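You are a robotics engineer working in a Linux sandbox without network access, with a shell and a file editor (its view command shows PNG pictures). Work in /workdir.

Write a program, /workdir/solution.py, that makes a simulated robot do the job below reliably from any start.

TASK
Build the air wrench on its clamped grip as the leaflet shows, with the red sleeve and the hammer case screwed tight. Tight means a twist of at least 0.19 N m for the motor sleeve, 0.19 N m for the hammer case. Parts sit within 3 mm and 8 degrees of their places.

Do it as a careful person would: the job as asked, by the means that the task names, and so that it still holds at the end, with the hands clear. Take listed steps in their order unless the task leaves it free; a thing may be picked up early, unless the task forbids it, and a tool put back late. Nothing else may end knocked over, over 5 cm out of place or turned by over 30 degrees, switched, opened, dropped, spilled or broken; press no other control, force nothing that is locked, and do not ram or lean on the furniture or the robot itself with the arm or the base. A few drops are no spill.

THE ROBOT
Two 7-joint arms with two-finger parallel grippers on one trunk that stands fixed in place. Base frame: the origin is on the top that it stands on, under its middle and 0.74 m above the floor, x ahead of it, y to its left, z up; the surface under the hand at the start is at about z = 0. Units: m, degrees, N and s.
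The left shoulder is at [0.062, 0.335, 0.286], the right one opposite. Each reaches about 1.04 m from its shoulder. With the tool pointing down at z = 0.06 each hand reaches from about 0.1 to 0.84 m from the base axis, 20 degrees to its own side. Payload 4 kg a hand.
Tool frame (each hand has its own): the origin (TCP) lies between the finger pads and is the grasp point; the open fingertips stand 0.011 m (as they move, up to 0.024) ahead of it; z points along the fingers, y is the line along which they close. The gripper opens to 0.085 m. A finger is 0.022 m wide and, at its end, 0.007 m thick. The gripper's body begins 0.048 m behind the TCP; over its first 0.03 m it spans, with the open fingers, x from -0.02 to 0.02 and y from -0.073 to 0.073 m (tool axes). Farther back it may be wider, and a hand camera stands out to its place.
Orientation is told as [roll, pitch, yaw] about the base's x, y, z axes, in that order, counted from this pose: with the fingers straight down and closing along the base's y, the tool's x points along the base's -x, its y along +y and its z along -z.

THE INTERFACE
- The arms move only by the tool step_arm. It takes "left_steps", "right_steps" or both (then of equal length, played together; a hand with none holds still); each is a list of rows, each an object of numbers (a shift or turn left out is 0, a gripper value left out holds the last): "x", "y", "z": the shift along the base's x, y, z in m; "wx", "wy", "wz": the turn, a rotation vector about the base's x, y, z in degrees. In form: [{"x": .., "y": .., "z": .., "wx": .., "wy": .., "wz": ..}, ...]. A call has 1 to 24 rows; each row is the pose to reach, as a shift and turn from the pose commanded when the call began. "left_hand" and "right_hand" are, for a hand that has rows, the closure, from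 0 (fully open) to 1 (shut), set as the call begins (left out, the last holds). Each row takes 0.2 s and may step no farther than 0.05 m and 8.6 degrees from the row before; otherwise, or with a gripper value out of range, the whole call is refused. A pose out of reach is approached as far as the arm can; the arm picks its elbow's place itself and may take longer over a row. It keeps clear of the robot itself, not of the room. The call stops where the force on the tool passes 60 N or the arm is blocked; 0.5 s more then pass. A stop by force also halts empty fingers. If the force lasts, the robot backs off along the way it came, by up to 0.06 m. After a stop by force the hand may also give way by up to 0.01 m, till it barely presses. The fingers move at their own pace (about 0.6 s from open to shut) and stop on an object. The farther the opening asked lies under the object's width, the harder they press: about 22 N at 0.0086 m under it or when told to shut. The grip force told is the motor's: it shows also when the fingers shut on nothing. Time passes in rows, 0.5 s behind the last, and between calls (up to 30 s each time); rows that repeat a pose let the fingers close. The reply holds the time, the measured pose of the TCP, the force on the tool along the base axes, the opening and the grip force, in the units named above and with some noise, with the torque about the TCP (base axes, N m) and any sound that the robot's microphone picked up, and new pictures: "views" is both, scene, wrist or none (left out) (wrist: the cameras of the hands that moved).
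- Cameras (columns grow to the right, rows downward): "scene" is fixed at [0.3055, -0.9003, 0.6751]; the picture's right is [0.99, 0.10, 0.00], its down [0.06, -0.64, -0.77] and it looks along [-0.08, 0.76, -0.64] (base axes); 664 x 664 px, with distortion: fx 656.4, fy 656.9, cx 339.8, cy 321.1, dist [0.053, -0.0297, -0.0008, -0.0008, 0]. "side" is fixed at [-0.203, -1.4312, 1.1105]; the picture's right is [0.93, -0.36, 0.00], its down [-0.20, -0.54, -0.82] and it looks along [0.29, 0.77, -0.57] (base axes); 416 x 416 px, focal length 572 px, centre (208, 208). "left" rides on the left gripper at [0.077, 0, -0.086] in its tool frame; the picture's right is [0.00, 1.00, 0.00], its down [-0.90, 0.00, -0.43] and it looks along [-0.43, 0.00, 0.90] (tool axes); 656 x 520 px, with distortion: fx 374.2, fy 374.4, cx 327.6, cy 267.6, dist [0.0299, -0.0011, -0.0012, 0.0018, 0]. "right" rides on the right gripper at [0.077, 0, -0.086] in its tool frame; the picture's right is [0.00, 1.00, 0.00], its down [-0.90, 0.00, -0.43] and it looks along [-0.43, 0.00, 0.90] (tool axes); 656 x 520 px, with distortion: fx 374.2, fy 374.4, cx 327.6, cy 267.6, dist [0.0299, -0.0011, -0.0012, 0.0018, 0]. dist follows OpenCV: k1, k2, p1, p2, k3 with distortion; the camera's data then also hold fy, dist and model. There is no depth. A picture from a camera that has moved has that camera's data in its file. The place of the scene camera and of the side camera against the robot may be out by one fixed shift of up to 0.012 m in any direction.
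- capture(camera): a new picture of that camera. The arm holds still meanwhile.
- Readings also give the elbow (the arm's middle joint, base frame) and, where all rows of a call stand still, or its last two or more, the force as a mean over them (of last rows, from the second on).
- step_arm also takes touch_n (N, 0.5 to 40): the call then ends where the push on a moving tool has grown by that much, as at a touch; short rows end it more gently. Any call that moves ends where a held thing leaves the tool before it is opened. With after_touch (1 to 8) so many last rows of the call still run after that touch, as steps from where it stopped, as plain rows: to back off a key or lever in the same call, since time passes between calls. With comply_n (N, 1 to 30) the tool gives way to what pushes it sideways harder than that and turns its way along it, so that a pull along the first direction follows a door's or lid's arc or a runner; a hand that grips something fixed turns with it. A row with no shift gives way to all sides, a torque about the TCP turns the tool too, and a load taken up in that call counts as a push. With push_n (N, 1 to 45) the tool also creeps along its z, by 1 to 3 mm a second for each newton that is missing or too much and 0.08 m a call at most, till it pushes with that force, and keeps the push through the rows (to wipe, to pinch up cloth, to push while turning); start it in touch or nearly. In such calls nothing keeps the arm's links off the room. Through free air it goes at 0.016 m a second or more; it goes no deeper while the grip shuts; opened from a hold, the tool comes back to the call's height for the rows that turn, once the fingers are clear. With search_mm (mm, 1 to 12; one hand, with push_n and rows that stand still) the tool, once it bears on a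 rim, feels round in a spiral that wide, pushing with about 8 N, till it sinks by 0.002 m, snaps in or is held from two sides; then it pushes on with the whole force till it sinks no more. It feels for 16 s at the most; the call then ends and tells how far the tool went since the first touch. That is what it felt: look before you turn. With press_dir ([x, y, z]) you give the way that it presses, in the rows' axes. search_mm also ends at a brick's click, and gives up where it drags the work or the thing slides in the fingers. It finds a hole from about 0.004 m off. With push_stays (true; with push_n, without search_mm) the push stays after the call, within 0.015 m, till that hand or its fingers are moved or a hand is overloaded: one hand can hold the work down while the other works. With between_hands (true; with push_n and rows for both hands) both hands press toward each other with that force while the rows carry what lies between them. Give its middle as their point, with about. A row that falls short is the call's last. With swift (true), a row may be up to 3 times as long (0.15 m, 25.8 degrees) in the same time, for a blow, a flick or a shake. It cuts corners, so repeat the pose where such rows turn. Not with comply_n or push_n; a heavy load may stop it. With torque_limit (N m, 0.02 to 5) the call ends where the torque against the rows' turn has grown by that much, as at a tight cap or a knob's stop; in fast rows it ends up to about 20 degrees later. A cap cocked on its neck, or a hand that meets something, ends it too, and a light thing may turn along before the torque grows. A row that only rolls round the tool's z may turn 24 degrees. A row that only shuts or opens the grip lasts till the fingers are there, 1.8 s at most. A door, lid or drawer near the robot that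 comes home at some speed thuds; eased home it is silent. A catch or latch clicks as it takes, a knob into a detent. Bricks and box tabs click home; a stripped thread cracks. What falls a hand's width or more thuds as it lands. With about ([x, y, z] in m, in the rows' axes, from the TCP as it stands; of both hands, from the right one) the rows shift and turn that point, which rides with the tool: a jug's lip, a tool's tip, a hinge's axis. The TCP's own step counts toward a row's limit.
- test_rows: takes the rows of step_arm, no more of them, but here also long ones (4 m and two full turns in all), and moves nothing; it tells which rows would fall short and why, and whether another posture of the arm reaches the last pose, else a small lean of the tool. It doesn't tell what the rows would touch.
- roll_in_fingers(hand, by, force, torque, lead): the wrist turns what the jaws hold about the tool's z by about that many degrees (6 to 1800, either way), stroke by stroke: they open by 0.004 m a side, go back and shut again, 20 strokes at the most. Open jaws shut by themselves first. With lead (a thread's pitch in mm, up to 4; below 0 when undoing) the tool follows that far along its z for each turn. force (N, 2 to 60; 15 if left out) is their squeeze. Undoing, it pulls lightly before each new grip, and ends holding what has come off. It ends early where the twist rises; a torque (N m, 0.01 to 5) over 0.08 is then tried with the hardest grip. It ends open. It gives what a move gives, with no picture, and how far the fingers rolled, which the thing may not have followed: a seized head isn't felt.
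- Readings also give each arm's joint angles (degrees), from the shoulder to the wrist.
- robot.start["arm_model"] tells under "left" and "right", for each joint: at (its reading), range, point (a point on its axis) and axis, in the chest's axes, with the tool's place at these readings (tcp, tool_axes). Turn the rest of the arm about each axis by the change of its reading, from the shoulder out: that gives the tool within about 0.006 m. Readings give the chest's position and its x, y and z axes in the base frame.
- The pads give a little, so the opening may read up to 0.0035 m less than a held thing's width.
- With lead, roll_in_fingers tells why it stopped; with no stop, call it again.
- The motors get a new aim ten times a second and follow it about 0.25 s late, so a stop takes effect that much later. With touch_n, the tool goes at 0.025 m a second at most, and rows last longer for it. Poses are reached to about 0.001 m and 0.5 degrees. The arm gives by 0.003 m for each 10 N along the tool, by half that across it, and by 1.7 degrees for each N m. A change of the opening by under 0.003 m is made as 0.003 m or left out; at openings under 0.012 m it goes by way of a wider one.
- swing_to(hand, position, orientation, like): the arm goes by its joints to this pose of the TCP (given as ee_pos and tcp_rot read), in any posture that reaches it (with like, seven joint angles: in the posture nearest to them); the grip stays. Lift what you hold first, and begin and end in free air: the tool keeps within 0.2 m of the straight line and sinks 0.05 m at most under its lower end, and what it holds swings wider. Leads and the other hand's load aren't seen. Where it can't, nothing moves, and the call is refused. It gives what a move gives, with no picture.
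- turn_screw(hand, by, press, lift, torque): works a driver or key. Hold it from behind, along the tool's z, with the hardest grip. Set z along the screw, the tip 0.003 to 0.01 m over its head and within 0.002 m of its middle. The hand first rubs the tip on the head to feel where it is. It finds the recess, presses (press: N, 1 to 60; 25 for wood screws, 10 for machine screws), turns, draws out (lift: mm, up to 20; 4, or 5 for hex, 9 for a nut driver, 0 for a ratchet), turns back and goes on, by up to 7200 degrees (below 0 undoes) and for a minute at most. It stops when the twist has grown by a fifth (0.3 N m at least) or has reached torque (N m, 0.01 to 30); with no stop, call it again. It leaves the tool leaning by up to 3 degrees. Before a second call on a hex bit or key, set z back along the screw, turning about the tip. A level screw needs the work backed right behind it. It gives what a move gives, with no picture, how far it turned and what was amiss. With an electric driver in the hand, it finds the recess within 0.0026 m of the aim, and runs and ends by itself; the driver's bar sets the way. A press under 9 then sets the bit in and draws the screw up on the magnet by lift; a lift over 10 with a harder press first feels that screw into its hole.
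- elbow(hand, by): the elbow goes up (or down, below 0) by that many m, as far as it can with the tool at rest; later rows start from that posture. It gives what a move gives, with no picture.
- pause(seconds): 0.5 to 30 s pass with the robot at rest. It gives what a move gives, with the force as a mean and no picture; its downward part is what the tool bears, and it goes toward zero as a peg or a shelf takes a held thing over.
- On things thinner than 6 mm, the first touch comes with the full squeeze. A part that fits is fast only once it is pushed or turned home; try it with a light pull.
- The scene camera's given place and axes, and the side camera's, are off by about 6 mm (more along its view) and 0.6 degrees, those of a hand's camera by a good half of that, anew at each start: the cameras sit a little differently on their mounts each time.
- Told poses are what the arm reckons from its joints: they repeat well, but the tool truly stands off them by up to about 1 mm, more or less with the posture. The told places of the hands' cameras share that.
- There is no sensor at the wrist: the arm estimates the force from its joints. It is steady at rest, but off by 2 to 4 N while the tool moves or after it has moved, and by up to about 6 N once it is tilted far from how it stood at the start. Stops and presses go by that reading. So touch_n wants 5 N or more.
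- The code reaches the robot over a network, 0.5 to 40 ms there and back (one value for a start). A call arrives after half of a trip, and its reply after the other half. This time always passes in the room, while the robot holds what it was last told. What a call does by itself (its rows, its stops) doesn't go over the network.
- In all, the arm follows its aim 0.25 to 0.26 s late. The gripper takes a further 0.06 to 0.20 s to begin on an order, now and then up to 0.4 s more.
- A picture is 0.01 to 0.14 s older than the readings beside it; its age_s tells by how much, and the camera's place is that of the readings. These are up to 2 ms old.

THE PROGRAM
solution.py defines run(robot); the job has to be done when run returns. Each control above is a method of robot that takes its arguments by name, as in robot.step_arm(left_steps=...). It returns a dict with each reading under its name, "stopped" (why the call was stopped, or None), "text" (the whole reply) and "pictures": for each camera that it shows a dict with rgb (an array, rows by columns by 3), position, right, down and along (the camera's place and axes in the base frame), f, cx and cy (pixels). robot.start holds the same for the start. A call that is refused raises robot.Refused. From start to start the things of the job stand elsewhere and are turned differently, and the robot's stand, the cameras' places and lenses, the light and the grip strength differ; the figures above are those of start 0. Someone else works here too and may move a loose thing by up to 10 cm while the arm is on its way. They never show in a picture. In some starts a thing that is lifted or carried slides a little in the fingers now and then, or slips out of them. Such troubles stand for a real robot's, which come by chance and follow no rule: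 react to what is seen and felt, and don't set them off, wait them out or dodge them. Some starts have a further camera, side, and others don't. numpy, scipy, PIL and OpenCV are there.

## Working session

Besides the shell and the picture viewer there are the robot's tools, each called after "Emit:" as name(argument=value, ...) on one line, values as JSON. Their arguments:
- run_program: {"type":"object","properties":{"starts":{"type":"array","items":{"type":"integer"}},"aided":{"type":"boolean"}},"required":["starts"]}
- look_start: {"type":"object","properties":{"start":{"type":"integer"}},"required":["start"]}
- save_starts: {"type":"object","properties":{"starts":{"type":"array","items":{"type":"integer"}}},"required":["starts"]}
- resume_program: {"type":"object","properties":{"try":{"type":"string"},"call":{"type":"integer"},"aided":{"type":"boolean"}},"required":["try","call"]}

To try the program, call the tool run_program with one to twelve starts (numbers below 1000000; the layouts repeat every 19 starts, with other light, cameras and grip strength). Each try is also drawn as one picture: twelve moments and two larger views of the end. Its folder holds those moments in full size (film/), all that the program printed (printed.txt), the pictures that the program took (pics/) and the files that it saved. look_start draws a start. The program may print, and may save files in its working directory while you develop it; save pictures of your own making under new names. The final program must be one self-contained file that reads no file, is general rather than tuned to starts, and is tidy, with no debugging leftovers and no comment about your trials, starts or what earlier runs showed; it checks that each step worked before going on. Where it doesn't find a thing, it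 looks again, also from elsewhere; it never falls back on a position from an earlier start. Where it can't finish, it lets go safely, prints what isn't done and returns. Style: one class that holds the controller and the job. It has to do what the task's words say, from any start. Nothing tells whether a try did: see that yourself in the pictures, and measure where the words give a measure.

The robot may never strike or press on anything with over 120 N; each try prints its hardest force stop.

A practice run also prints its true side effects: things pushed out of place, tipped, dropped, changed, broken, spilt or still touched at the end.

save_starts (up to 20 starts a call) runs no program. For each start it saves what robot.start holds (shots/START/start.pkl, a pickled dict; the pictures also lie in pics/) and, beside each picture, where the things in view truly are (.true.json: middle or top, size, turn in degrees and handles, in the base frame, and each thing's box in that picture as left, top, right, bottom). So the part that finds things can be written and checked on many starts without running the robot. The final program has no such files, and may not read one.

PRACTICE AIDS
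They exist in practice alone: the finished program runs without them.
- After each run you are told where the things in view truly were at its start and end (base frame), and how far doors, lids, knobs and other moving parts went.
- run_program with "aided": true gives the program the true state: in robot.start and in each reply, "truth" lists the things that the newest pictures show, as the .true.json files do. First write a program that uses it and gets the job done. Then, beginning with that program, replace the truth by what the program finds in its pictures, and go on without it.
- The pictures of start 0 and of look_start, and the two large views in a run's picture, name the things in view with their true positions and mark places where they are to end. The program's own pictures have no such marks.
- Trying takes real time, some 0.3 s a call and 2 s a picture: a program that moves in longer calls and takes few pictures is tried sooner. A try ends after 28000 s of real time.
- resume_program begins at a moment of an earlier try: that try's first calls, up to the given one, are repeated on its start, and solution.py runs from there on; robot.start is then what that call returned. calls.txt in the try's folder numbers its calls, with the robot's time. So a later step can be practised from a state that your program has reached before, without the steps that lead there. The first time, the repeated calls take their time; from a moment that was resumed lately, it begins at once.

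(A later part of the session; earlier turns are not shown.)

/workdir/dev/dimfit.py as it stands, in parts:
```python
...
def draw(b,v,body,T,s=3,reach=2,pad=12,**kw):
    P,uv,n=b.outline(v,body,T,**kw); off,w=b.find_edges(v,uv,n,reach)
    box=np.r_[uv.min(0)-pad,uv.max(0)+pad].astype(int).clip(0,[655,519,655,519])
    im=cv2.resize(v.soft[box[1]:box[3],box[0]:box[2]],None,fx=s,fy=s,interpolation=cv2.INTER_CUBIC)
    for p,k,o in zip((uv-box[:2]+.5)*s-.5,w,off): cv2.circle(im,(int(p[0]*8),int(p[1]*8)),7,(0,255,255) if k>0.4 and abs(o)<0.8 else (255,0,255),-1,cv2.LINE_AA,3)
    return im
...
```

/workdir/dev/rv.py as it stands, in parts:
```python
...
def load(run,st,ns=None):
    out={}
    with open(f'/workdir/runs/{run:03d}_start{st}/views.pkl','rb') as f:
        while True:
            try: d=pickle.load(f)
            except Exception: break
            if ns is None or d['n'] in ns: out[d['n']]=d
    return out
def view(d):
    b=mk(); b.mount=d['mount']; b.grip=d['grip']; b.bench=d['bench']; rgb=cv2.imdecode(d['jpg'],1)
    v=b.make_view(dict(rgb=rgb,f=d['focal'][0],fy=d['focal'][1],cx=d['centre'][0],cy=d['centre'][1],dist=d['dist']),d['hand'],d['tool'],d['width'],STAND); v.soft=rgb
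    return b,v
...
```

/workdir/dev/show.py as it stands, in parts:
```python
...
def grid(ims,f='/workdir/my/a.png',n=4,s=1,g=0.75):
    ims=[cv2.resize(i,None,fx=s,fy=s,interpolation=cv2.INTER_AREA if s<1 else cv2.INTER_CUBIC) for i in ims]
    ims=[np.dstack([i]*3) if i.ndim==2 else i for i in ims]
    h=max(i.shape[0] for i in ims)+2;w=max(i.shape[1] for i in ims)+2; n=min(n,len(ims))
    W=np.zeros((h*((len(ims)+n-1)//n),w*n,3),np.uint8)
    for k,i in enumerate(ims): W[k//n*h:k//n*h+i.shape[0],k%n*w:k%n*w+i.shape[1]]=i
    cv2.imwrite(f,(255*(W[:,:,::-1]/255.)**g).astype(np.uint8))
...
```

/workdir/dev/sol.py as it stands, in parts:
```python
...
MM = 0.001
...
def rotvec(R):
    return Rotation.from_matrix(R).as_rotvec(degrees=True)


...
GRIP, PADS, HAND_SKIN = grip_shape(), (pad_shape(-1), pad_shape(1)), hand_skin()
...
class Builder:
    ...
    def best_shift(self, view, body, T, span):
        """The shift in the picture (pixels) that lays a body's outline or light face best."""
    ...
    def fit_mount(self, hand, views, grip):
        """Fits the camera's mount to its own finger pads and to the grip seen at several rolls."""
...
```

View /workdir/my/a.png

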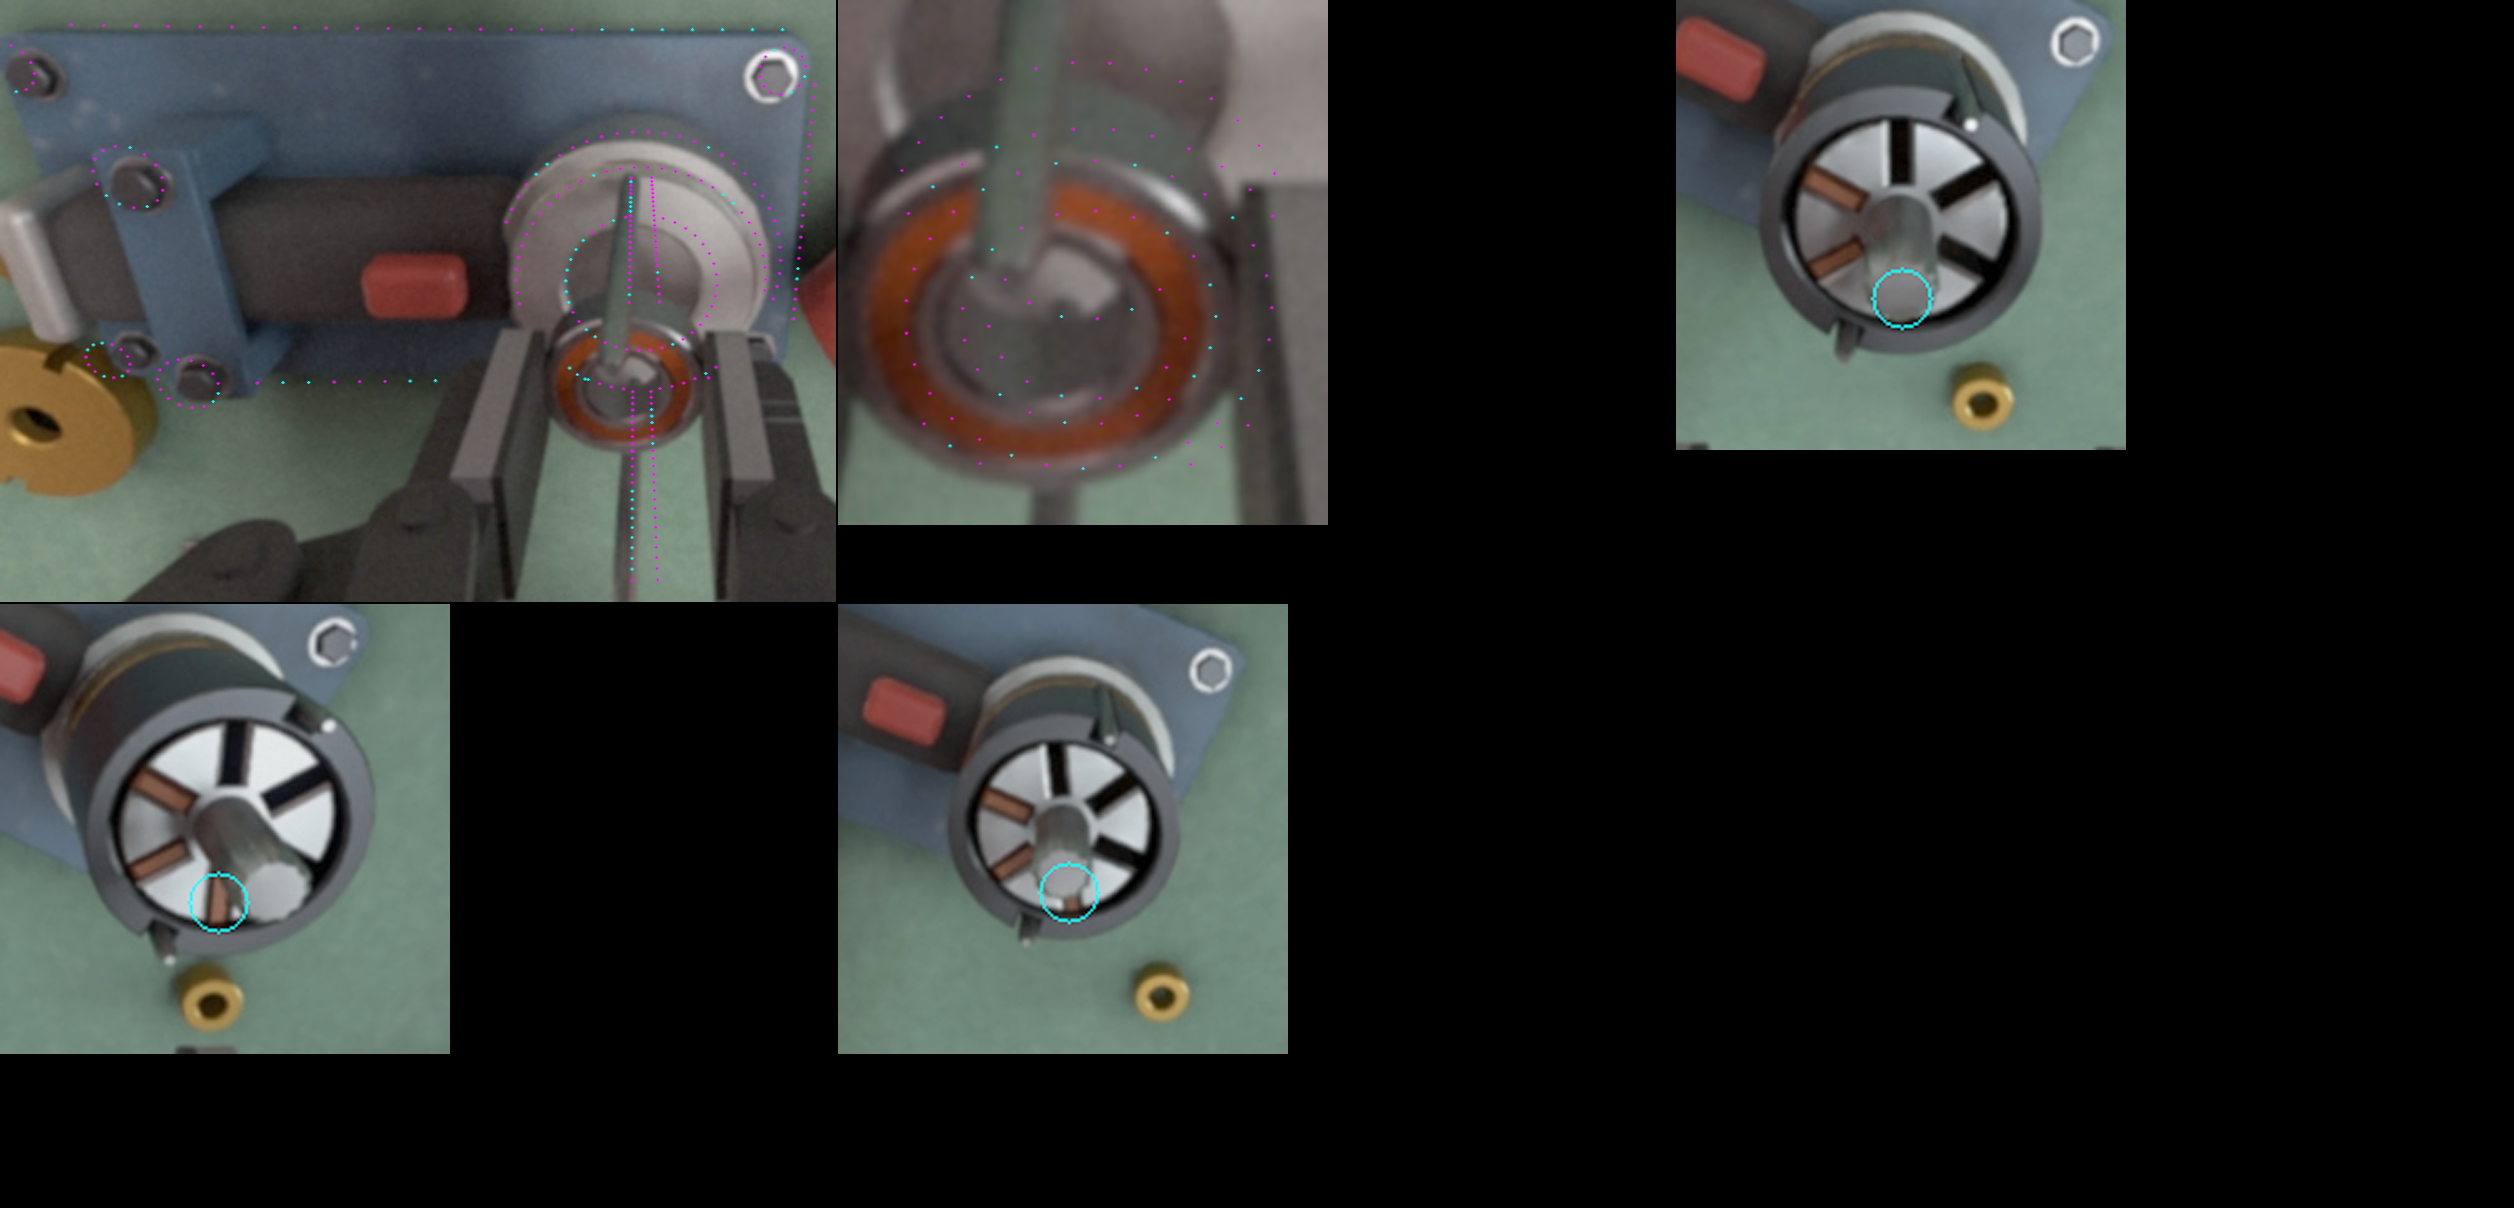

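```bash
cd /workdir/dev; grep -h calib ../runs/01[13]_start*/log.txt | awk '{print $NF}' | sort -n | tr '\n' ' '; cat > t.py <<'E'
from rv import *
for run in (11,13):
  D=load(run,18,[12,13,14,15]); V=[]
  for n in (12,13,14): b,v=view(D[n]); V.append(v)
  b.mount=dict(D[12]['mount']); print('told',b.mount['left'][:3,3]/MM, rotvec(b.mount['left'][:3,:3]@N0[:3,:3].T),'got',D[15]['mount']['left'][:3,3]/MM, rotvec(D[15]['mount']['left'][:3,:3]@N0[:3,:3].T))
  print([[b.best_shift(v,p,v.tool,50).tolist() for p in PADS] for v in V])
  g,res=b.fit_mount('left',V,D[12]['grip']['left']); print(b.mount['left'][:3,3]/MM,res)
b.mount=D[15]['mount']
grid([draw(b,v,p,v.tool,s=3,on_hand=True,pad=25) for v in V for p in PADS],n=6)
E
python3 t.py
```

```text
0.17 0.18 0.18 0.19 0.19 0.19 0.19 0.19 0.19 0.19 0.19 0.19 0.19 0.20 0.20 0.20 0.20 0.20 0.21 0.21 0.21 0.21 0.21 0.21 0.21 0.22 0.22 0.24 0.25 0.25 0.25 0.25 0.27 0.27 0.28 0.28 0.28 0.28 0.29 0.29 0.30 0.53 0.53 0.66 told [ 75.85  -0.4  -86.13] [0.1  0.08 0.02] got [ 78.58   5.76 -84.41] [ 0.28  0.05 -0.16]
[[[-27, 14], [-22, 17]], [[-27, 14], [19, 24]], [[-27, 14], [-22, 17]]]
[ 78.59   5.71 -84.43] 0.27049215137958527
told [ 75.85  -0.4  -86.13] [0.1  0.08 0.02] got [ 70.62  -1.37 -82.42] [-1.6   1.9  -0.39]
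[[[-27, 14], [-22, 17]], [[-27, 15], [19, 24]], [[-27, 14], [21, 26]]]
[ 70.66  -1.49 -82.35] 0.6093012727797031
```

View /workdir/my/a.png

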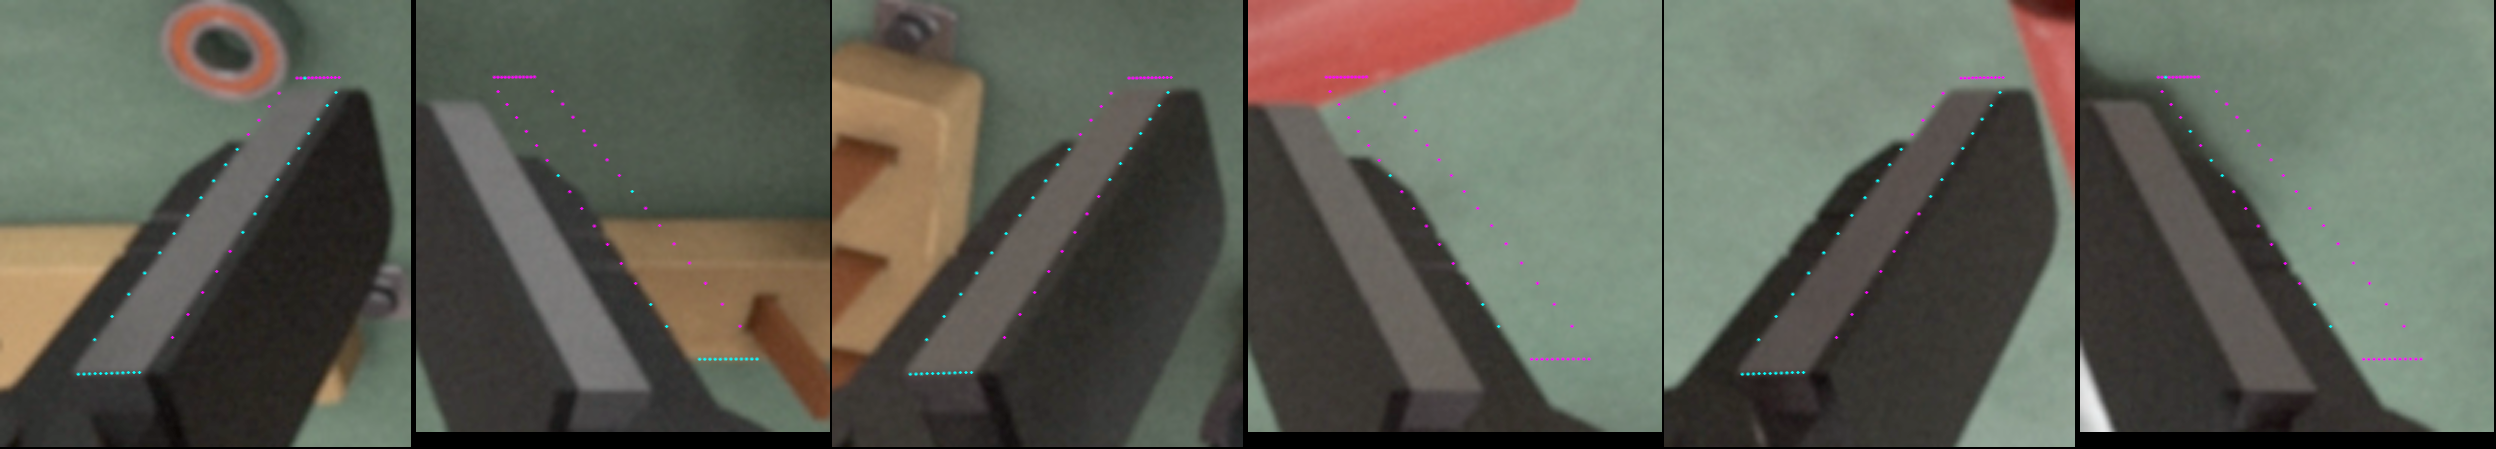

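```bash
cd /workdir; wc -l src/*.py; cat src/00_base.py src/10_shapes.py
```

```text
   170 src/00_base.py
    96 src/10_shapes.py
   134 src/12_kinds.py
    63 src/14_maps.py
    34 src/16_steps.py
   249 src/20_class.py
   196 src/30_vision.py
   209 src/32_find.py
   218 src/40_plan.py
   562 src/50_job.py
  1931 total
"""Builds the air wrench on its clamped grip, part by part, as the leaflet shows.

The hand cameras are calibrated on the grip, every part is found and measured by
fitting its edges, and each step is looked at before the next one begins.
Shapes are written in millimetres; everything else is in m, degrees and N.
"""
import math
from itertools import product
from types import SimpleNamespace

import cv2
import numpy as np
from numpy.linalg import inv, norm
from scipy.spatial.transform import Rotation

MM = 0.001
X, Y, Z = np.eye(3)
DOWN = np.diag([-1.0, 1.0, -1.0])
HANDS = ("left", "right")
TIGHT = 0.3  # N m; the job asks for 0.19
RACK = 0.0165  # the height of the wooden racks


def record(**fields):
    """Named fields; a record is equal only to itself."""
    return SimpleNamespace(identity=object(), **fields)


def other_than(hand):
    return HANDS[hand == "left"]


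# ---------------------------------------------------------------- geometry

def unit(v):
    return v / (norm(v, axis=-1, keepdims=True) + 1e-12)


def turn(axis, degrees):
    return Rotation.from_rotvec(np.multiply.outer(np.radians(degrees), axis)).as_matrix()


def rotvec(R):
    return Rotation.from_matrix(R).as_rotvec(degrees=True)


def frame(p=(0, 0, 0), R=np.eye(3)):
    T = np.zeros(np.broadcast_shapes(np.shape(p)[:-1], np.shape(R)[:-2]) + (4, 4))
    T[..., :3, :3], T[..., :3, 3], T[..., 3, 3] = R, p, 1
    return T


def spin(degrees):
    return frame(R=turn(Z, degrees))


def shifted(T, by):
    return frame(T[..., :3, 3] + by, T[..., :3, :3])


def turned(T, R, about):
    """The pose turned by R about a point."""
    return frame(about, R) @ frame(-np.asarray(about)) @ T


def apply(T, points):
    origin = T[:3, 3] if T.ndim == 2 else T[:, None, :3, 3]
    return np.asarray(points, float) @ np.swapaxes(T[..., :3, :3], -1, -2) + origin


def wrap(degrees, period=360):
    return (degrees + period / 2) % period - period / 2


def bearing_of(v):
    return math.degrees(math.atan2(v[1], v[0]))


def corners(low, high):
    return np.array([[x, y, z] for x in (low[0], high[0]) for y in (low[1], high[1])
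                     for z in (low[2], high[2])], float)


def box_skin(low, high, step):
    """Points all over the outside of a box."""
    ticks = [np.linspace(a, b, math.ceil((b - a) / step) + 1) for a, b in zip(low, high)]
    points = np.stack(np.meshgrid(*ticks), -1).reshape(-1, 3)
    return points[((points == low) | (points == high)).any(1)] * MM


def ring(radius, z, x=0, y=0, oval=(1, 1)):
    """Edge samples (point, tangent) of a level circle or oval."""
    rx, ry = radius * np.array(oval)
    count = int(np.clip(rx * 2.6, 14, 60))
    a = (np.arange(count) + 0.5) * 2 * np.pi / count
    c, s = np.cos(a), np.sin(a)
    return np.c_[(x + rx * c) * MM, (y + ry * s) * MM, 0 * a + z * MM, -s, c, 0 * a]


def line(a, b, count=None):
    """Edge samples (point, tangent) of a straight edge."""
    a, b = np.array(a, float), np.array(b, float)
    count = count or int(np.clip(norm(b - a) / 2, 3, 24))
    along = (np.arange(count) + 0.5) / count
    return np.c_[(a + np.outer(along, b - a)) * MM, np.tile(unit(b - a), (count, 1))]


def tube(outer, bottom, top, inner=0, x=0, y=0):
    return outer, bottom, top, inner, x, y


def flanks(body, eye):
    """The two straight outlines of a tube as seen from a point."""
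    radius, bottom, top, _, x, y = body
    to_eye = eye[:2] / MM - [x, y]
    half = math.acos(min(1.0, radius / (norm(to_eye) + 1e-9)))
    feet = [(x + radius * math.cos(a), y + radius * math.sin(a))
            for a in math.atan2(to_eye[1], to_eye[0]) + np.array([-half, half])]
    return np.vstack([line((*foot, bottom), (*foot, top)) for foot in feet])


def hidden(tubes, points, eye):
    """Which points lie behind one of the tubes."""
    if not len(tubes):
        return np.zeros(len(points), bool)
    outer, bottom, top, inner, x, y = np.array(tubes, float).T * MM
    skin = 0.3 * MM
    ray = eye - points
    rise = np.where(abs(ray[:, 2:]) < 1e-9, 1e-9, ray[:, 2:])
    a, b = (bottom + skin - points[:, 2:]) / rise, (top - skin - points[:, 2:]) / rise
    enter, leave = np.maximum(np.minimum(a, b), 0), np.minimum(np.maximum(a, b), 1)
    px, py = points[:, :1] - x, points[:, 1:2] - y

    def radius(t):
        return np.hypot(px + t * ray[:, :1], py + t * ray[:, 1:2])

    flat = (ray[:, :2] ** 2).sum(1, keepdims=True) + 1e-12
    nearest = np.clip(-(px * ray[:, :1] + py * ray[:, 1:2]) / flat, enter, leave)
    in_wall = (inner == 0) | (np.maximum(radius(enter), radius(leave)) > inner + skin)
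    return ((enter < leave) & (radius(nearest) < outer - skin) & in_wall).any(1)


def inside(tubes, points):
    """Which points lie within the outer wall of one of the tubes."""
    x, y, z = np.moveaxis(points / MM, -1, 0)
    return np.any([(np.hypot(x - a, y - b) < outer) & (z > bottom) & (z < top)
                   for outer, bottom, top, _, a, b in tubes], 0)


def sample(image, uv, mode=cv2.INTER_LINEAR):
    uv = np.asarray(uv, np.float32)
    return cv2.remap(image, uv[..., 0], uv[..., 1], mode)


def robust_step(J, residual, weight, state, scale):
    """One reweighted least-squares step; the parameters have unit priors about -state."""
    step = np.zeros(J.shape[1])
    for _ in range(5):
        w = weight / (1 + ((residual - J @ step) / scale) ** 2)
        step = np.linalg.solve(J.T @ (J * w[:, None]) + np.eye(len(step)),
                               J.T @ (w * residual) - state)
    return step


def twisted(T, twist):
    """The pose moved by a shift and a turn about its own origin, both in base axes."""
    return frame(T[:3, 3] + twist[:3],
                 Rotation.from_rotvec(twist[3:6], degrees=True).as_matrix() @ T[:3, :3])


# ------------------------------------------------------------------ shapes

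def shape(tubes, edges, sides=None, **facts):
    """A body for the cameras: tubes that hide, fixed edges, and tubes with straight outlines."""
    return record(tubes=tubes, edges=np.vstack(edges),
                  sides=tubes if sides is None else sides, **facts)


def skin(tubes):
    """Points all over the outside of some tubes."""
    points = []
    for outer, bottom, top, _, x, y in tubes:
        rings = [(outer, z) for z in np.linspace(bottom, top, int((top - bottom) / 1.4) + 2)]
        rings += [(r, z) for r in np.arange(0.3, outer, 1.4) for z in (bottom, top)]
        for r, z in rings:
            a = np.linspace(0, 2 * np.pi, int(4.5 * r) + 4)
            points.append(np.c_[x + r * np.cos(a), y + r * np.sin(a), 0 * a + z])
    return np.vstack(points) * MM


def fingertip(width):
    """How far the fingertips stand ahead of the TCP at this opening."""
    return 0.0109 + 0.94 * (math.sqrt(0.05715 ** 2 - (width / 2 - 0.0049) ** 2) - 0.043)


def finger_hulls(width):
    """Convex pieces of the gripper that its own camera sees, in the tool frame."""
    tip, gap = fingertip(width), width / 2
    hulls = [corners((-0.02, -0.042, -0.08), (0.02, 0.042, -0.048))]
    for side in ([1, 1, 1], [1, -1, 1]):
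        link = np.vstack([corners((-0.015, gap + 0.005, tip - 0.052), (0.015, gap + 0.032, tip - 0.042)),
                          corners((-0.02, 0.005, -0.09), (0.02, 0.072, -0.07))])
        hulls += [corners((-0.011, gap, tip - 0.038), (0.011, gap + 0.0075, tip)) * side,
                  corners((-0.011, gap, tip - 0.045), (0.011, gap + 0.0135, tip - 0.007)) * side,
                  link * side]
    return hulls


def finger_skin(opening, width):
    """Points on both fingers while they close from an opening to a width, in the tool frame."""
    gap, tip = opening / 2 / MM, fingertip(width) / MM
    finger = np.vstack([box_skin((-11, gap - 2, tip - 14), (11, gap + 7.5, tip), 4),
                        box_skin((-11, gap + 4, tip - 40), (11, gap + 13.5, tip - 7), 6),
                        box_skin((-15, gap + 5, tip - 55), (15, gap + 32, tip - 39), 8),
                        box_skin((-20, gap - 2, tip - 54), (20, gap + 14, tip - 42), 8)])
    return np.vstack([finger, finger * [1, -1, 1]])


def hand_skin():
    """Points on the palm, the cameras and the wrist, in the tool frame."""
    a = np.radians(np.arange(0, 360, 20))
    rings = [np.c_[r * np.cos(a), r * np.sin(a), 0 * a - back] * MM
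             for r, backs in ((38, range(103, 170, 15)), (48, range(170, 360, 20))) for back in backs]
    return np.vstack(rings + [box_skin(low, high, 14) for low, high in (
        ((-20, -42, -103), (20, 42, -48)), ((-20, -72, -90), (20, 72, -62)), ((40, -15, -116), (97, 15, -80)),
        ((35, -45, -170), (82, 45, -137)), ((-56, -18, -122), (-33, 18, -83)))])


def grip_shape():
    """The clamped grip: x along the handle, z from the bench."""
    tubes = [tube(29.9, 0, 32), tube(25.3, 0, 36), tube(25.3, 36, 40.5, 15.4)]
    tubes += [tube(2, 40, 100, 0, 0, y) for y in (-24, 24)]
    tubes += [tube(17, 0, 33, 0, x) for x in range(42, 120, 12)]
    tubes += [tube(10, 0, 38, 0, 96, y) for y in (-23, -8, 8, 23)]
    edges = [ring(29.9, 32.1), ring(25.33, 40.5), ring(15.38, 40.5), line((-40, -35, 6), (-40, 35, 6))]
    for side in (-1, 1):
        edges += [ring(5.2, 8, -32, 37 * side), ring(5.2, 8, 136, 37 * side), ring(6.1, 39.6, 96, 23 * side),
                  line((-35, 45.8 * side, 6), (125, 45.8 * side, 6))]
    tops = [np.mgrid[x0:x1:1.4, y0:y1:1.4, z:z + 1].reshape(3, -1).T * MM for x0, x1, y0, y1, z in (
        (-41, 145, -46, 47, 6), (25, 135, -17, 18, 38), (85, 107, -31, 32, 44), (135, 163, -7, 8, 27))]
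    bolts = [tube(5.2, 6, 12, 0, x, y) for x in (-32, 136) for y in (-37, 37)]
    return shape(tubes, edges, [tube(1.94, 42, 93, 0, 0, y) for y in (-24, 24)],
                 skin=np.vstack([skin(tubes + bolts), *tops]))


def pad_shape(side):
    """The light side face of an open finger pad, with spots that are light and dark, in the tool frame."""
    edges = [line((11, y * side, -24), (11, y * side, 7)) for y in (44.35, 49.45)]
    edges += [line((11, 44.8 * side, z), (11, 49 * side, z), 12) for z in (-25.86, 8.4)]

    def spots(ys, top, end):
        sides = [line((11, y * side, -24), (11, y * side, top)) for y in ys]
        return np.vstack(sides + [line((11, 45 * side, end), (11, 49 * side, end), 8)])[:, :3]

    return shape([], edges, light=spots((45, 48.8), 6, -25.2), dark=spots((43.7, 50.2), -2, -26.6))


GRIP, PADS, HAND_SKIN = grip_shape(), (pad_shape(-1), pad_shape(1)), hand_skin()

# The robot's own stand as balls (x, y, z, radius): the trunk with its foot, and the two arms' bases.
STAND = np.array([[0, 0, z, 0.045 if z < 0.09 else 0.025] for z in np.arange(0.02, 0.9, 0.03)]
                 + [[0.06, y, z, 0.047] for y in (-0.33, 0.33) for z in np.arange(0.02, 0.3, 0.03)])


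# ------------------------------------------------------------------- parts
```

```bash
cd /workdir; cat src/12_kinds.py src/14_maps.py src/16_steps.py
```

```text
def notches(z):
    edges = []
    for side in (-1, 1):
        edges += [line((22.3 * side, y, z), (25.3 * side, y, z), 5) for y in (-2.35, 2.35)]
        edges.append(line((21.6 * side, -1.8, z), (21.6 * side, 1.8, z), 5))
    return edges


def slots(z):
    pair = np.vstack([line((9, y, z), (18, y, z), 6) for y in (-2.2, 2.2)])
    return [np.c_[pair[:, :3] @ R.T, pair[:, 3:] @ R.T] for R in turn(Z, np.arange(0, 360, 60))]


def lugs(z):
    """The outline of the anvil's hub with its two round lugs."""
    hub, lug = ring(12.7, z), ring(6.8, z, 13.6)
    lug = lug[lug[:, 0] > 0.0126]
    return [hub[abs(hub[:, 0]) < 0.0102], lug, lug * [-1, 1, 1, -1, 1, 1]]


def block(x, y, bottom, top):
    """The twelve edges of a box, given by its least and greatest x and y."""
    edges = [line((a, b, bottom), (a, b, top)) for a in x for b in y]
    for z in (bottom, top):
        edges += [line((x[0], b, z), (x[1], b, z), 6) for b in y]
        edges += [line((a, y[0], z), (a, y[1], z), 4) for a in x]
    return edges


def standing(material, level, outer, inner=0, tilt=0):
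    """A way to stand, and the coloured ring (its level and radii) that gives it away from above."""
    return record(material=material, tilt=tilt, R=turn(Y, tilt), level=level * MM, ring=(outer, inner))


def lying(material, tilt=90, roll=90):
    """A way to lie or lean, by the angle of the part's axis from the vertical."""
    return record(material=material, tilt=tilt, R=turn(Y, tilt) @ turn(Z, roll), level=None, ring=None)


def hold(width, level, depth, azimuths=range(0, 360, 10), sides=(0, -8, 8), endwise=False):
    """A place to grip a part: its width and level there, and how far the fingertips pass that.

    It lists the grasps by azimuth, by pitch (the tool's angle to the part's axis) and by the shift along the pads.
    """
    pitches = (90,) if endwise else (0, 15, 30, 35, 40, 45, 50, 55, 65, 75, 90, 105, 120, 130, 135, 145, 165, 180)
    grasps = np.array(list(product(azimuths, {wrap(side * pitch) for pitch in pitches for side in (1, -1)}, sides)))
    return record(width=width * MM, centre=Z * level * MM, depth=depth * MM, grasps=grasps,
                  R=turn(Z, grasps[:, 0]) @ turn(X if endwise else Y, grasps[:, 1]) @ DOWN)


def kind(name, tubes, edges, ways, holds, sides=slice(None), period=0, usual=1, reversible=False, rolls=True):
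    """A sort of part. Its frame has z along its axis, from the end that goes in first.

    ways are the ways in which it rests, the usual ones first. It is built in by the first of its holds.
    period is the turn after which it looks the same (0: any).
    """
    points, height = skin(tubes), max(t[2] for t in tubes) * MM
    material = " ".join(way.material for way in ways)
    leanings = [lying(material, tilt) for tilt in range(13, 90 if reversible else 180, 13)
                if all(abs(tilt - way.tilt) > 8 for way in ways)]
    for way in ways + leanings:
        way.T = frame(R=way.R) @ frame(-Z * height / 2)
        way.T = shifted(way.T, -Z * apply(way.T, points)[:, 2].min())
        way.level = way.level or apply(way.T, Z * height / 2)[2] + 0.002
    return shape(tubes, edges, tubes[sides], name=name, ways=ways, usual=ways[:usual], leanings=leanings, holds=holds,
                 period=period, reversible=reversible, rolls=rolls, skin=points, height=height,
                 radius=norm(points[:, :2], axis=1).max())


def plate(name, material, pocket_up):
    flat, hollow = (0, 12) if pocket_up else (12, 0)
    tubes = [tube(25.9, *sorted((flat, 6)), 6.5), tube(25.9, *sorted((6, hollow)), 14.4)]
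    edges = [ring(25.8, 11.9), ring(25.8, 0.1), ring(7.25, flat), ring(15.3, hollow), ring(6.4, 6)]
    ways = [standing(material, 12, 25, 16), standing(material, 12, 25, 16, 180), lying(material)]
    return kind(name, tubes, edges + notches(12) + notches(0), ways, [hold(52, 7, 4.5)], period=180)


BEARING = kind(
    "bearing", [tube(13.9, 0, 10, 6.2)],
    [ring(r, z) for z in (0, 10) for r in (11.78, 8.16)] + [ring(r, z) for z in (0.5, 9.5) for r in (13.75, 6.5)],
    [standing("red wall brown", 10, 12, 8), lying("grey")], [hold(28, 8, 3), hold(28, 5, 3)], reversible=True)
BRONZE, ALLOY = plate("bronze plate", "brass wood", False), plate("alloy plate", "grey", True)
ROTOR = kind(
    "rotor", [tube(5.9, 0, 12.5), tube(18.9, 12.5, 52.3), tube(5.9, 52.3, 82)],
    [ring(18.9, 12.8), ring(18.9, 52.3), ring(4.7, 82.3), ring(5, 0)] + slots(52.3) + slots(12.5),
    [standing("grey", 52, 18), lying("grey")], [hold(12, 66, 8), hold(38, 38, 9)], period=60)
CYLINDER = kind(
    "cylinder", [tube(25.9, 0, 40, 20.5)],
    [ring(25.85, z) for z in (0.1, 39.9)] + [ring(1, z, oval=(20.3, 22)) for z in (0, 40)] + notches(40) + notches(0),
    [standing("grey", 40, 26, 21), lying("grey")], [hold(52, 25, 8)], period=180, reversible=True)
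VANE = kind(
    "vane", [tube(1.5, 0, 40, 0, x) for x in (-4, -2, 0, 2, 4)], block((-5.5, 5.5), (-1.5, 1.5), 0, 40),
    [standing("brown", 40, 3), lying("brown")],
    [hold(3, 34, 5, (0, 180), (-4.5, 4.5)), hold(11, 31, 5, (90, 270)), hold(40, 20, 3, (90, 270), endwise=True)],
    sides=slice(0), period=180, reversible=True, rolls=False)
SLEEVE = kind(
    "sleeve", [tube(30, 0, 82, 27)], [ring(r, z) for z in (0, 82) for r in (29.95, 27.4)],
    [lying("red"), standing("red", 82, 30, 26), standing("red", 82, 30, 26, 180)],
    [hold(60, 60, 9), hold(60, 41, 7)], usual=2, reversible=True)
CAGE = kind(
    "cage", [tube(21.95, 0, 22, 6), tube(21.95, 22, 43.6, 9.45)],
    [ring(21.9, 43.5), ring(21.9, 0.3), ring(9.45, 43.6), ring(5.9, 22), ring(6.5, 0)]
    + [ring(4.42, 43.6, x) for x in (-15.55, 15.55)],
    [standing("grey", 44, 21, 10), standing("grey", 44, 21, 8, 180), lying("grey")],
    [hold(44, 28, 8), hold(44, 18, 8)], period=180)
PIN = kind(
    "pin", [tube(3.9, 0, 29.3)], [ring(3.25, 29.3), ring(3.9, 0.6)], [standing("grey", 29, 3.2), lying("grey")],
    [hold(8, 23, 5), hold(8, 27, 2.5), hold(29.5, 14.6, 3, endwise=True)], reversible=True)
BUSH = kind(
    "bush", [tube(8.8, 0, 12, 4.5)], [ring(r, z) for z in (0.2, 11.8) for r in (8.72, 4.6)],
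    [standing("brass wood", 12, 8.5, 4.5), lying("brass wood")],
    [hold(18, 9, 3.5), hold(12, 6, 7, endwise=True)], reversible=True)
SPRING = kind(
    "spring", [tube(8.3, 0, 18, 6.5)], [ring(r, z) for z in (0.5, 18) for r in (8.3, 6.5)],
    [standing("grey", 17, 8, 5.5), lying("grey")], [hold(16.6, 14, 4), hold(18, 9, 7, endwise=True)], reversible=True)
ANVIL = kind(
    "anvil", [tube(3.9, 0, 27.3), tube(10, 37, 66.4), tube(6.8, 27.3, 37, 0, 13.6), tube(6.8, 27.3, 37, 0, -13.6),
              tube(12.7, 27.3, 37), tube(6.3, 66.4, 81.4)],
    [ring(3.3, 1), ring(10, 37), ring(10, 66.4)] + lugs(27.3) + lugs(37) + block((-6.1, 6.1), (-6.1, 6.1), 66.4, 81.4),
    [lying("grey", 96.4), standing("grey", 37, 12, 0, 180)],
    [hold(20, 55, 5), hold(7.8, 13, 6), hold(12.7, 76, 5, range(0, 360, 90))],
    sides=slice(4), period=180)
CASE = kind(
    "case", [tube(26.1, 0, 7.9, 24), tube(29.8, 7.9, 13, 24), tube(27.45, 20, 53, 24), tube(15.6, 63.9, 81.3, 10.5),
             tube(28.6, 13, 20, 24), tube(26, 53, 57.5, 10.5), tube(24.1, 57.5, 60.7, 10.5), tube(15.6, 60.7, 64, 10.5)],
    [ring(24.15, 0), ring(29.8, 7.9), ring(24.1, 60.7), ring(15.6, 63.9), ring(15.55, 80), ring(13, 81.3),
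     ring(10.55, 80.5)],
    [lying("grey", 94.2), standing("grey", 62, 26), standing("grey", 78, 27, 22, 180)],
    [hold(54.7, 46, 9), hold(55, 32, 7)], sides=slice(4), usual=2)
KINDS = (SLEEVE, BRONZE, CASE, ROTOR, CYLINDER, CAGE, ALLOY, ANVIL, BEARING, BUSH, VANE, SPRING, PIN)

# Materials by their colour against the bench: log(red / green), log(blue / green).
MATERIALS = {"bench": (0.0, 0.0), "grey": (0.19, 0.14), "blue": (0.02, 0.3), "brass": (0.42, -0.52),
             "wood": (0.42, -0.25), "brown": (0.66, -0.22), "red": (0.7, 0.02), "wall": (0.42, 0.15)}


# -------------------------------------------------------------------- maps

CELL = 2 * MM
MAP_ORIGIN = np.array([-0.128, -0.8])
MAP_SHAPE = (512, 800)


def cells_of(points):
    cells = np.round((points[..., :2] - MAP_ORIGIN) / CELL).astype(int).clip(0, np.array(MAP_SHAPE) - 1)
    return cells[..., 0], cells[..., 1]


def relief(points):
    """A map with the height of the highest point in each cell."""
    heights = np.zeros(MAP_SHAPE, np.float32)
    np.maximum.at(heights, cells_of(points), points[:, 2])
    return heights


def grown(layer, by):
    size = 2 * round(by / CELL) + 1
    layer = layer.astype(np.uint8) if layer.dtype == bool else layer
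    return cv2.dilate(layer, cv2.getStructuringElement(cv2.MORPH_ELLIPSE, (size, size)))


def opened(mask, radius):
    """The mask without what is too narrow for a disc of this radius."""
    return grown(1 - grown(mask == 0, radius), radius)


def loose_part(sort, T, **facts):
    """A part at rest. laid_out: the robot put it there; sure: its ends, though they look alike, are told apart."""
    return record(**{"sort": sort, "T": T, "failures": [], "laid_out": False, "sure": False, **facts})


def end_for_end(sort, T):
    return T @ frame(Z * sort.height, turn(Y, 180))


def middle_of(part):
    return apply(part.T, Z * part.sort.height / 2)


def upright(part):
    return abs(part.T[2, 2]) > 0.995


def points_of(part):
    return apply(part.T, part.sort.skin)


def overlap(part, other):
    """Whether two parts would take up the same piece of the bench."""
    a, b = (set(zip(*cells_of(points_of(p)[::3]))) for p in (part, other))
    return len(a & b) > 0.2 * min(len(a), len(b))


def around(point, radius):
    """The cells of the map that lie this near to a point."""
    row, column = (int(index) for index in cells_of(np.asarray(point)))
    return cv2.circle(np.zeros(MAP_SHAPE, np.uint8), (column, row), round(radius / CELL), 1, -1)


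# ------------------------------------------------------------- the leaflet

def step(sort, z, entry, host, yaw=0, at=(0, 0), free=None, across=90, outside=0, pitches=(0,), lead=0, rides=False):
    """One part's seat in the grip's frame, and the way in.

    From the level entry on it may touch something; at the level free it is let go to slide home, or screwed.
    host is the earlier step that it is lined up with; if it rides on that, it turns with it.
    across bounds the angle between the jaws' travel and the handle, outside keeps the tool off the axis,
    and lead is the pitch of its thread.
    """
    return record(sort=sort, seat=frame(np.array([*at, z]) * MM, turn(Z, yaw)), entry=entry * MM, host=host,
                  free=(free or z) * MM, bears=bool(lead or not free), across=across, outside=outside * MM,
                  pitches=pitches, lead=lead, rides=rides, done=False)


def leaflet():
    bearing = step(BEARING, 36.5, 40.5, None, across=20)
    bronze = step(BRONZE, 40.5, 101, None, 90, across=20)
    rotor = step(ROTOR, 40.3, 52.5, bronze)
    cylinder = step(CYLINDER, 52.5, 101, rotor, 90, across=50)
    vanes = [step(VANE, 52.5, 92.5, rotor, yaw, 14.4 * turn(Z, yaw)[:2, 0], free=74, outside=18, rides=True)
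             for yaw in range(0, 360, 60)]
    alloy = step(ALLOY, 92.5, 122.5, rotor, 90, across=50)
    upper = step(BEARING, 98.5, 122.5, alloy, free=100.5)
    sleeve = step(SLEEVE, 32.5, 105, alloy, free=37, lead=1.5)
    cage = step(CAGE, 108.5, 122.5, upper, 90)
    pins = [step(PIN, 123, 152.5, cage, at=(0, y), free=136, rides=True) for y in (-15.55, 15.55)]
    bush = step(BUSH, 122.5, 152.5, cage, free=148)
    spring = step(SPRING, 134.5, 152.5, cage, free=143.5)
    anvil = step(ANVIL, 125.5, 153, cage, 90, pitches=(40, 45, 50, 55))
    case = step(CASE, 106.5, 207, cage, free=111.5, lead=1.5)
    return [bearing, bronze, rotor, cylinder, *vanes, alloy, upper, sleeve, cage, *pins, bush, spring, anvil, case]
```

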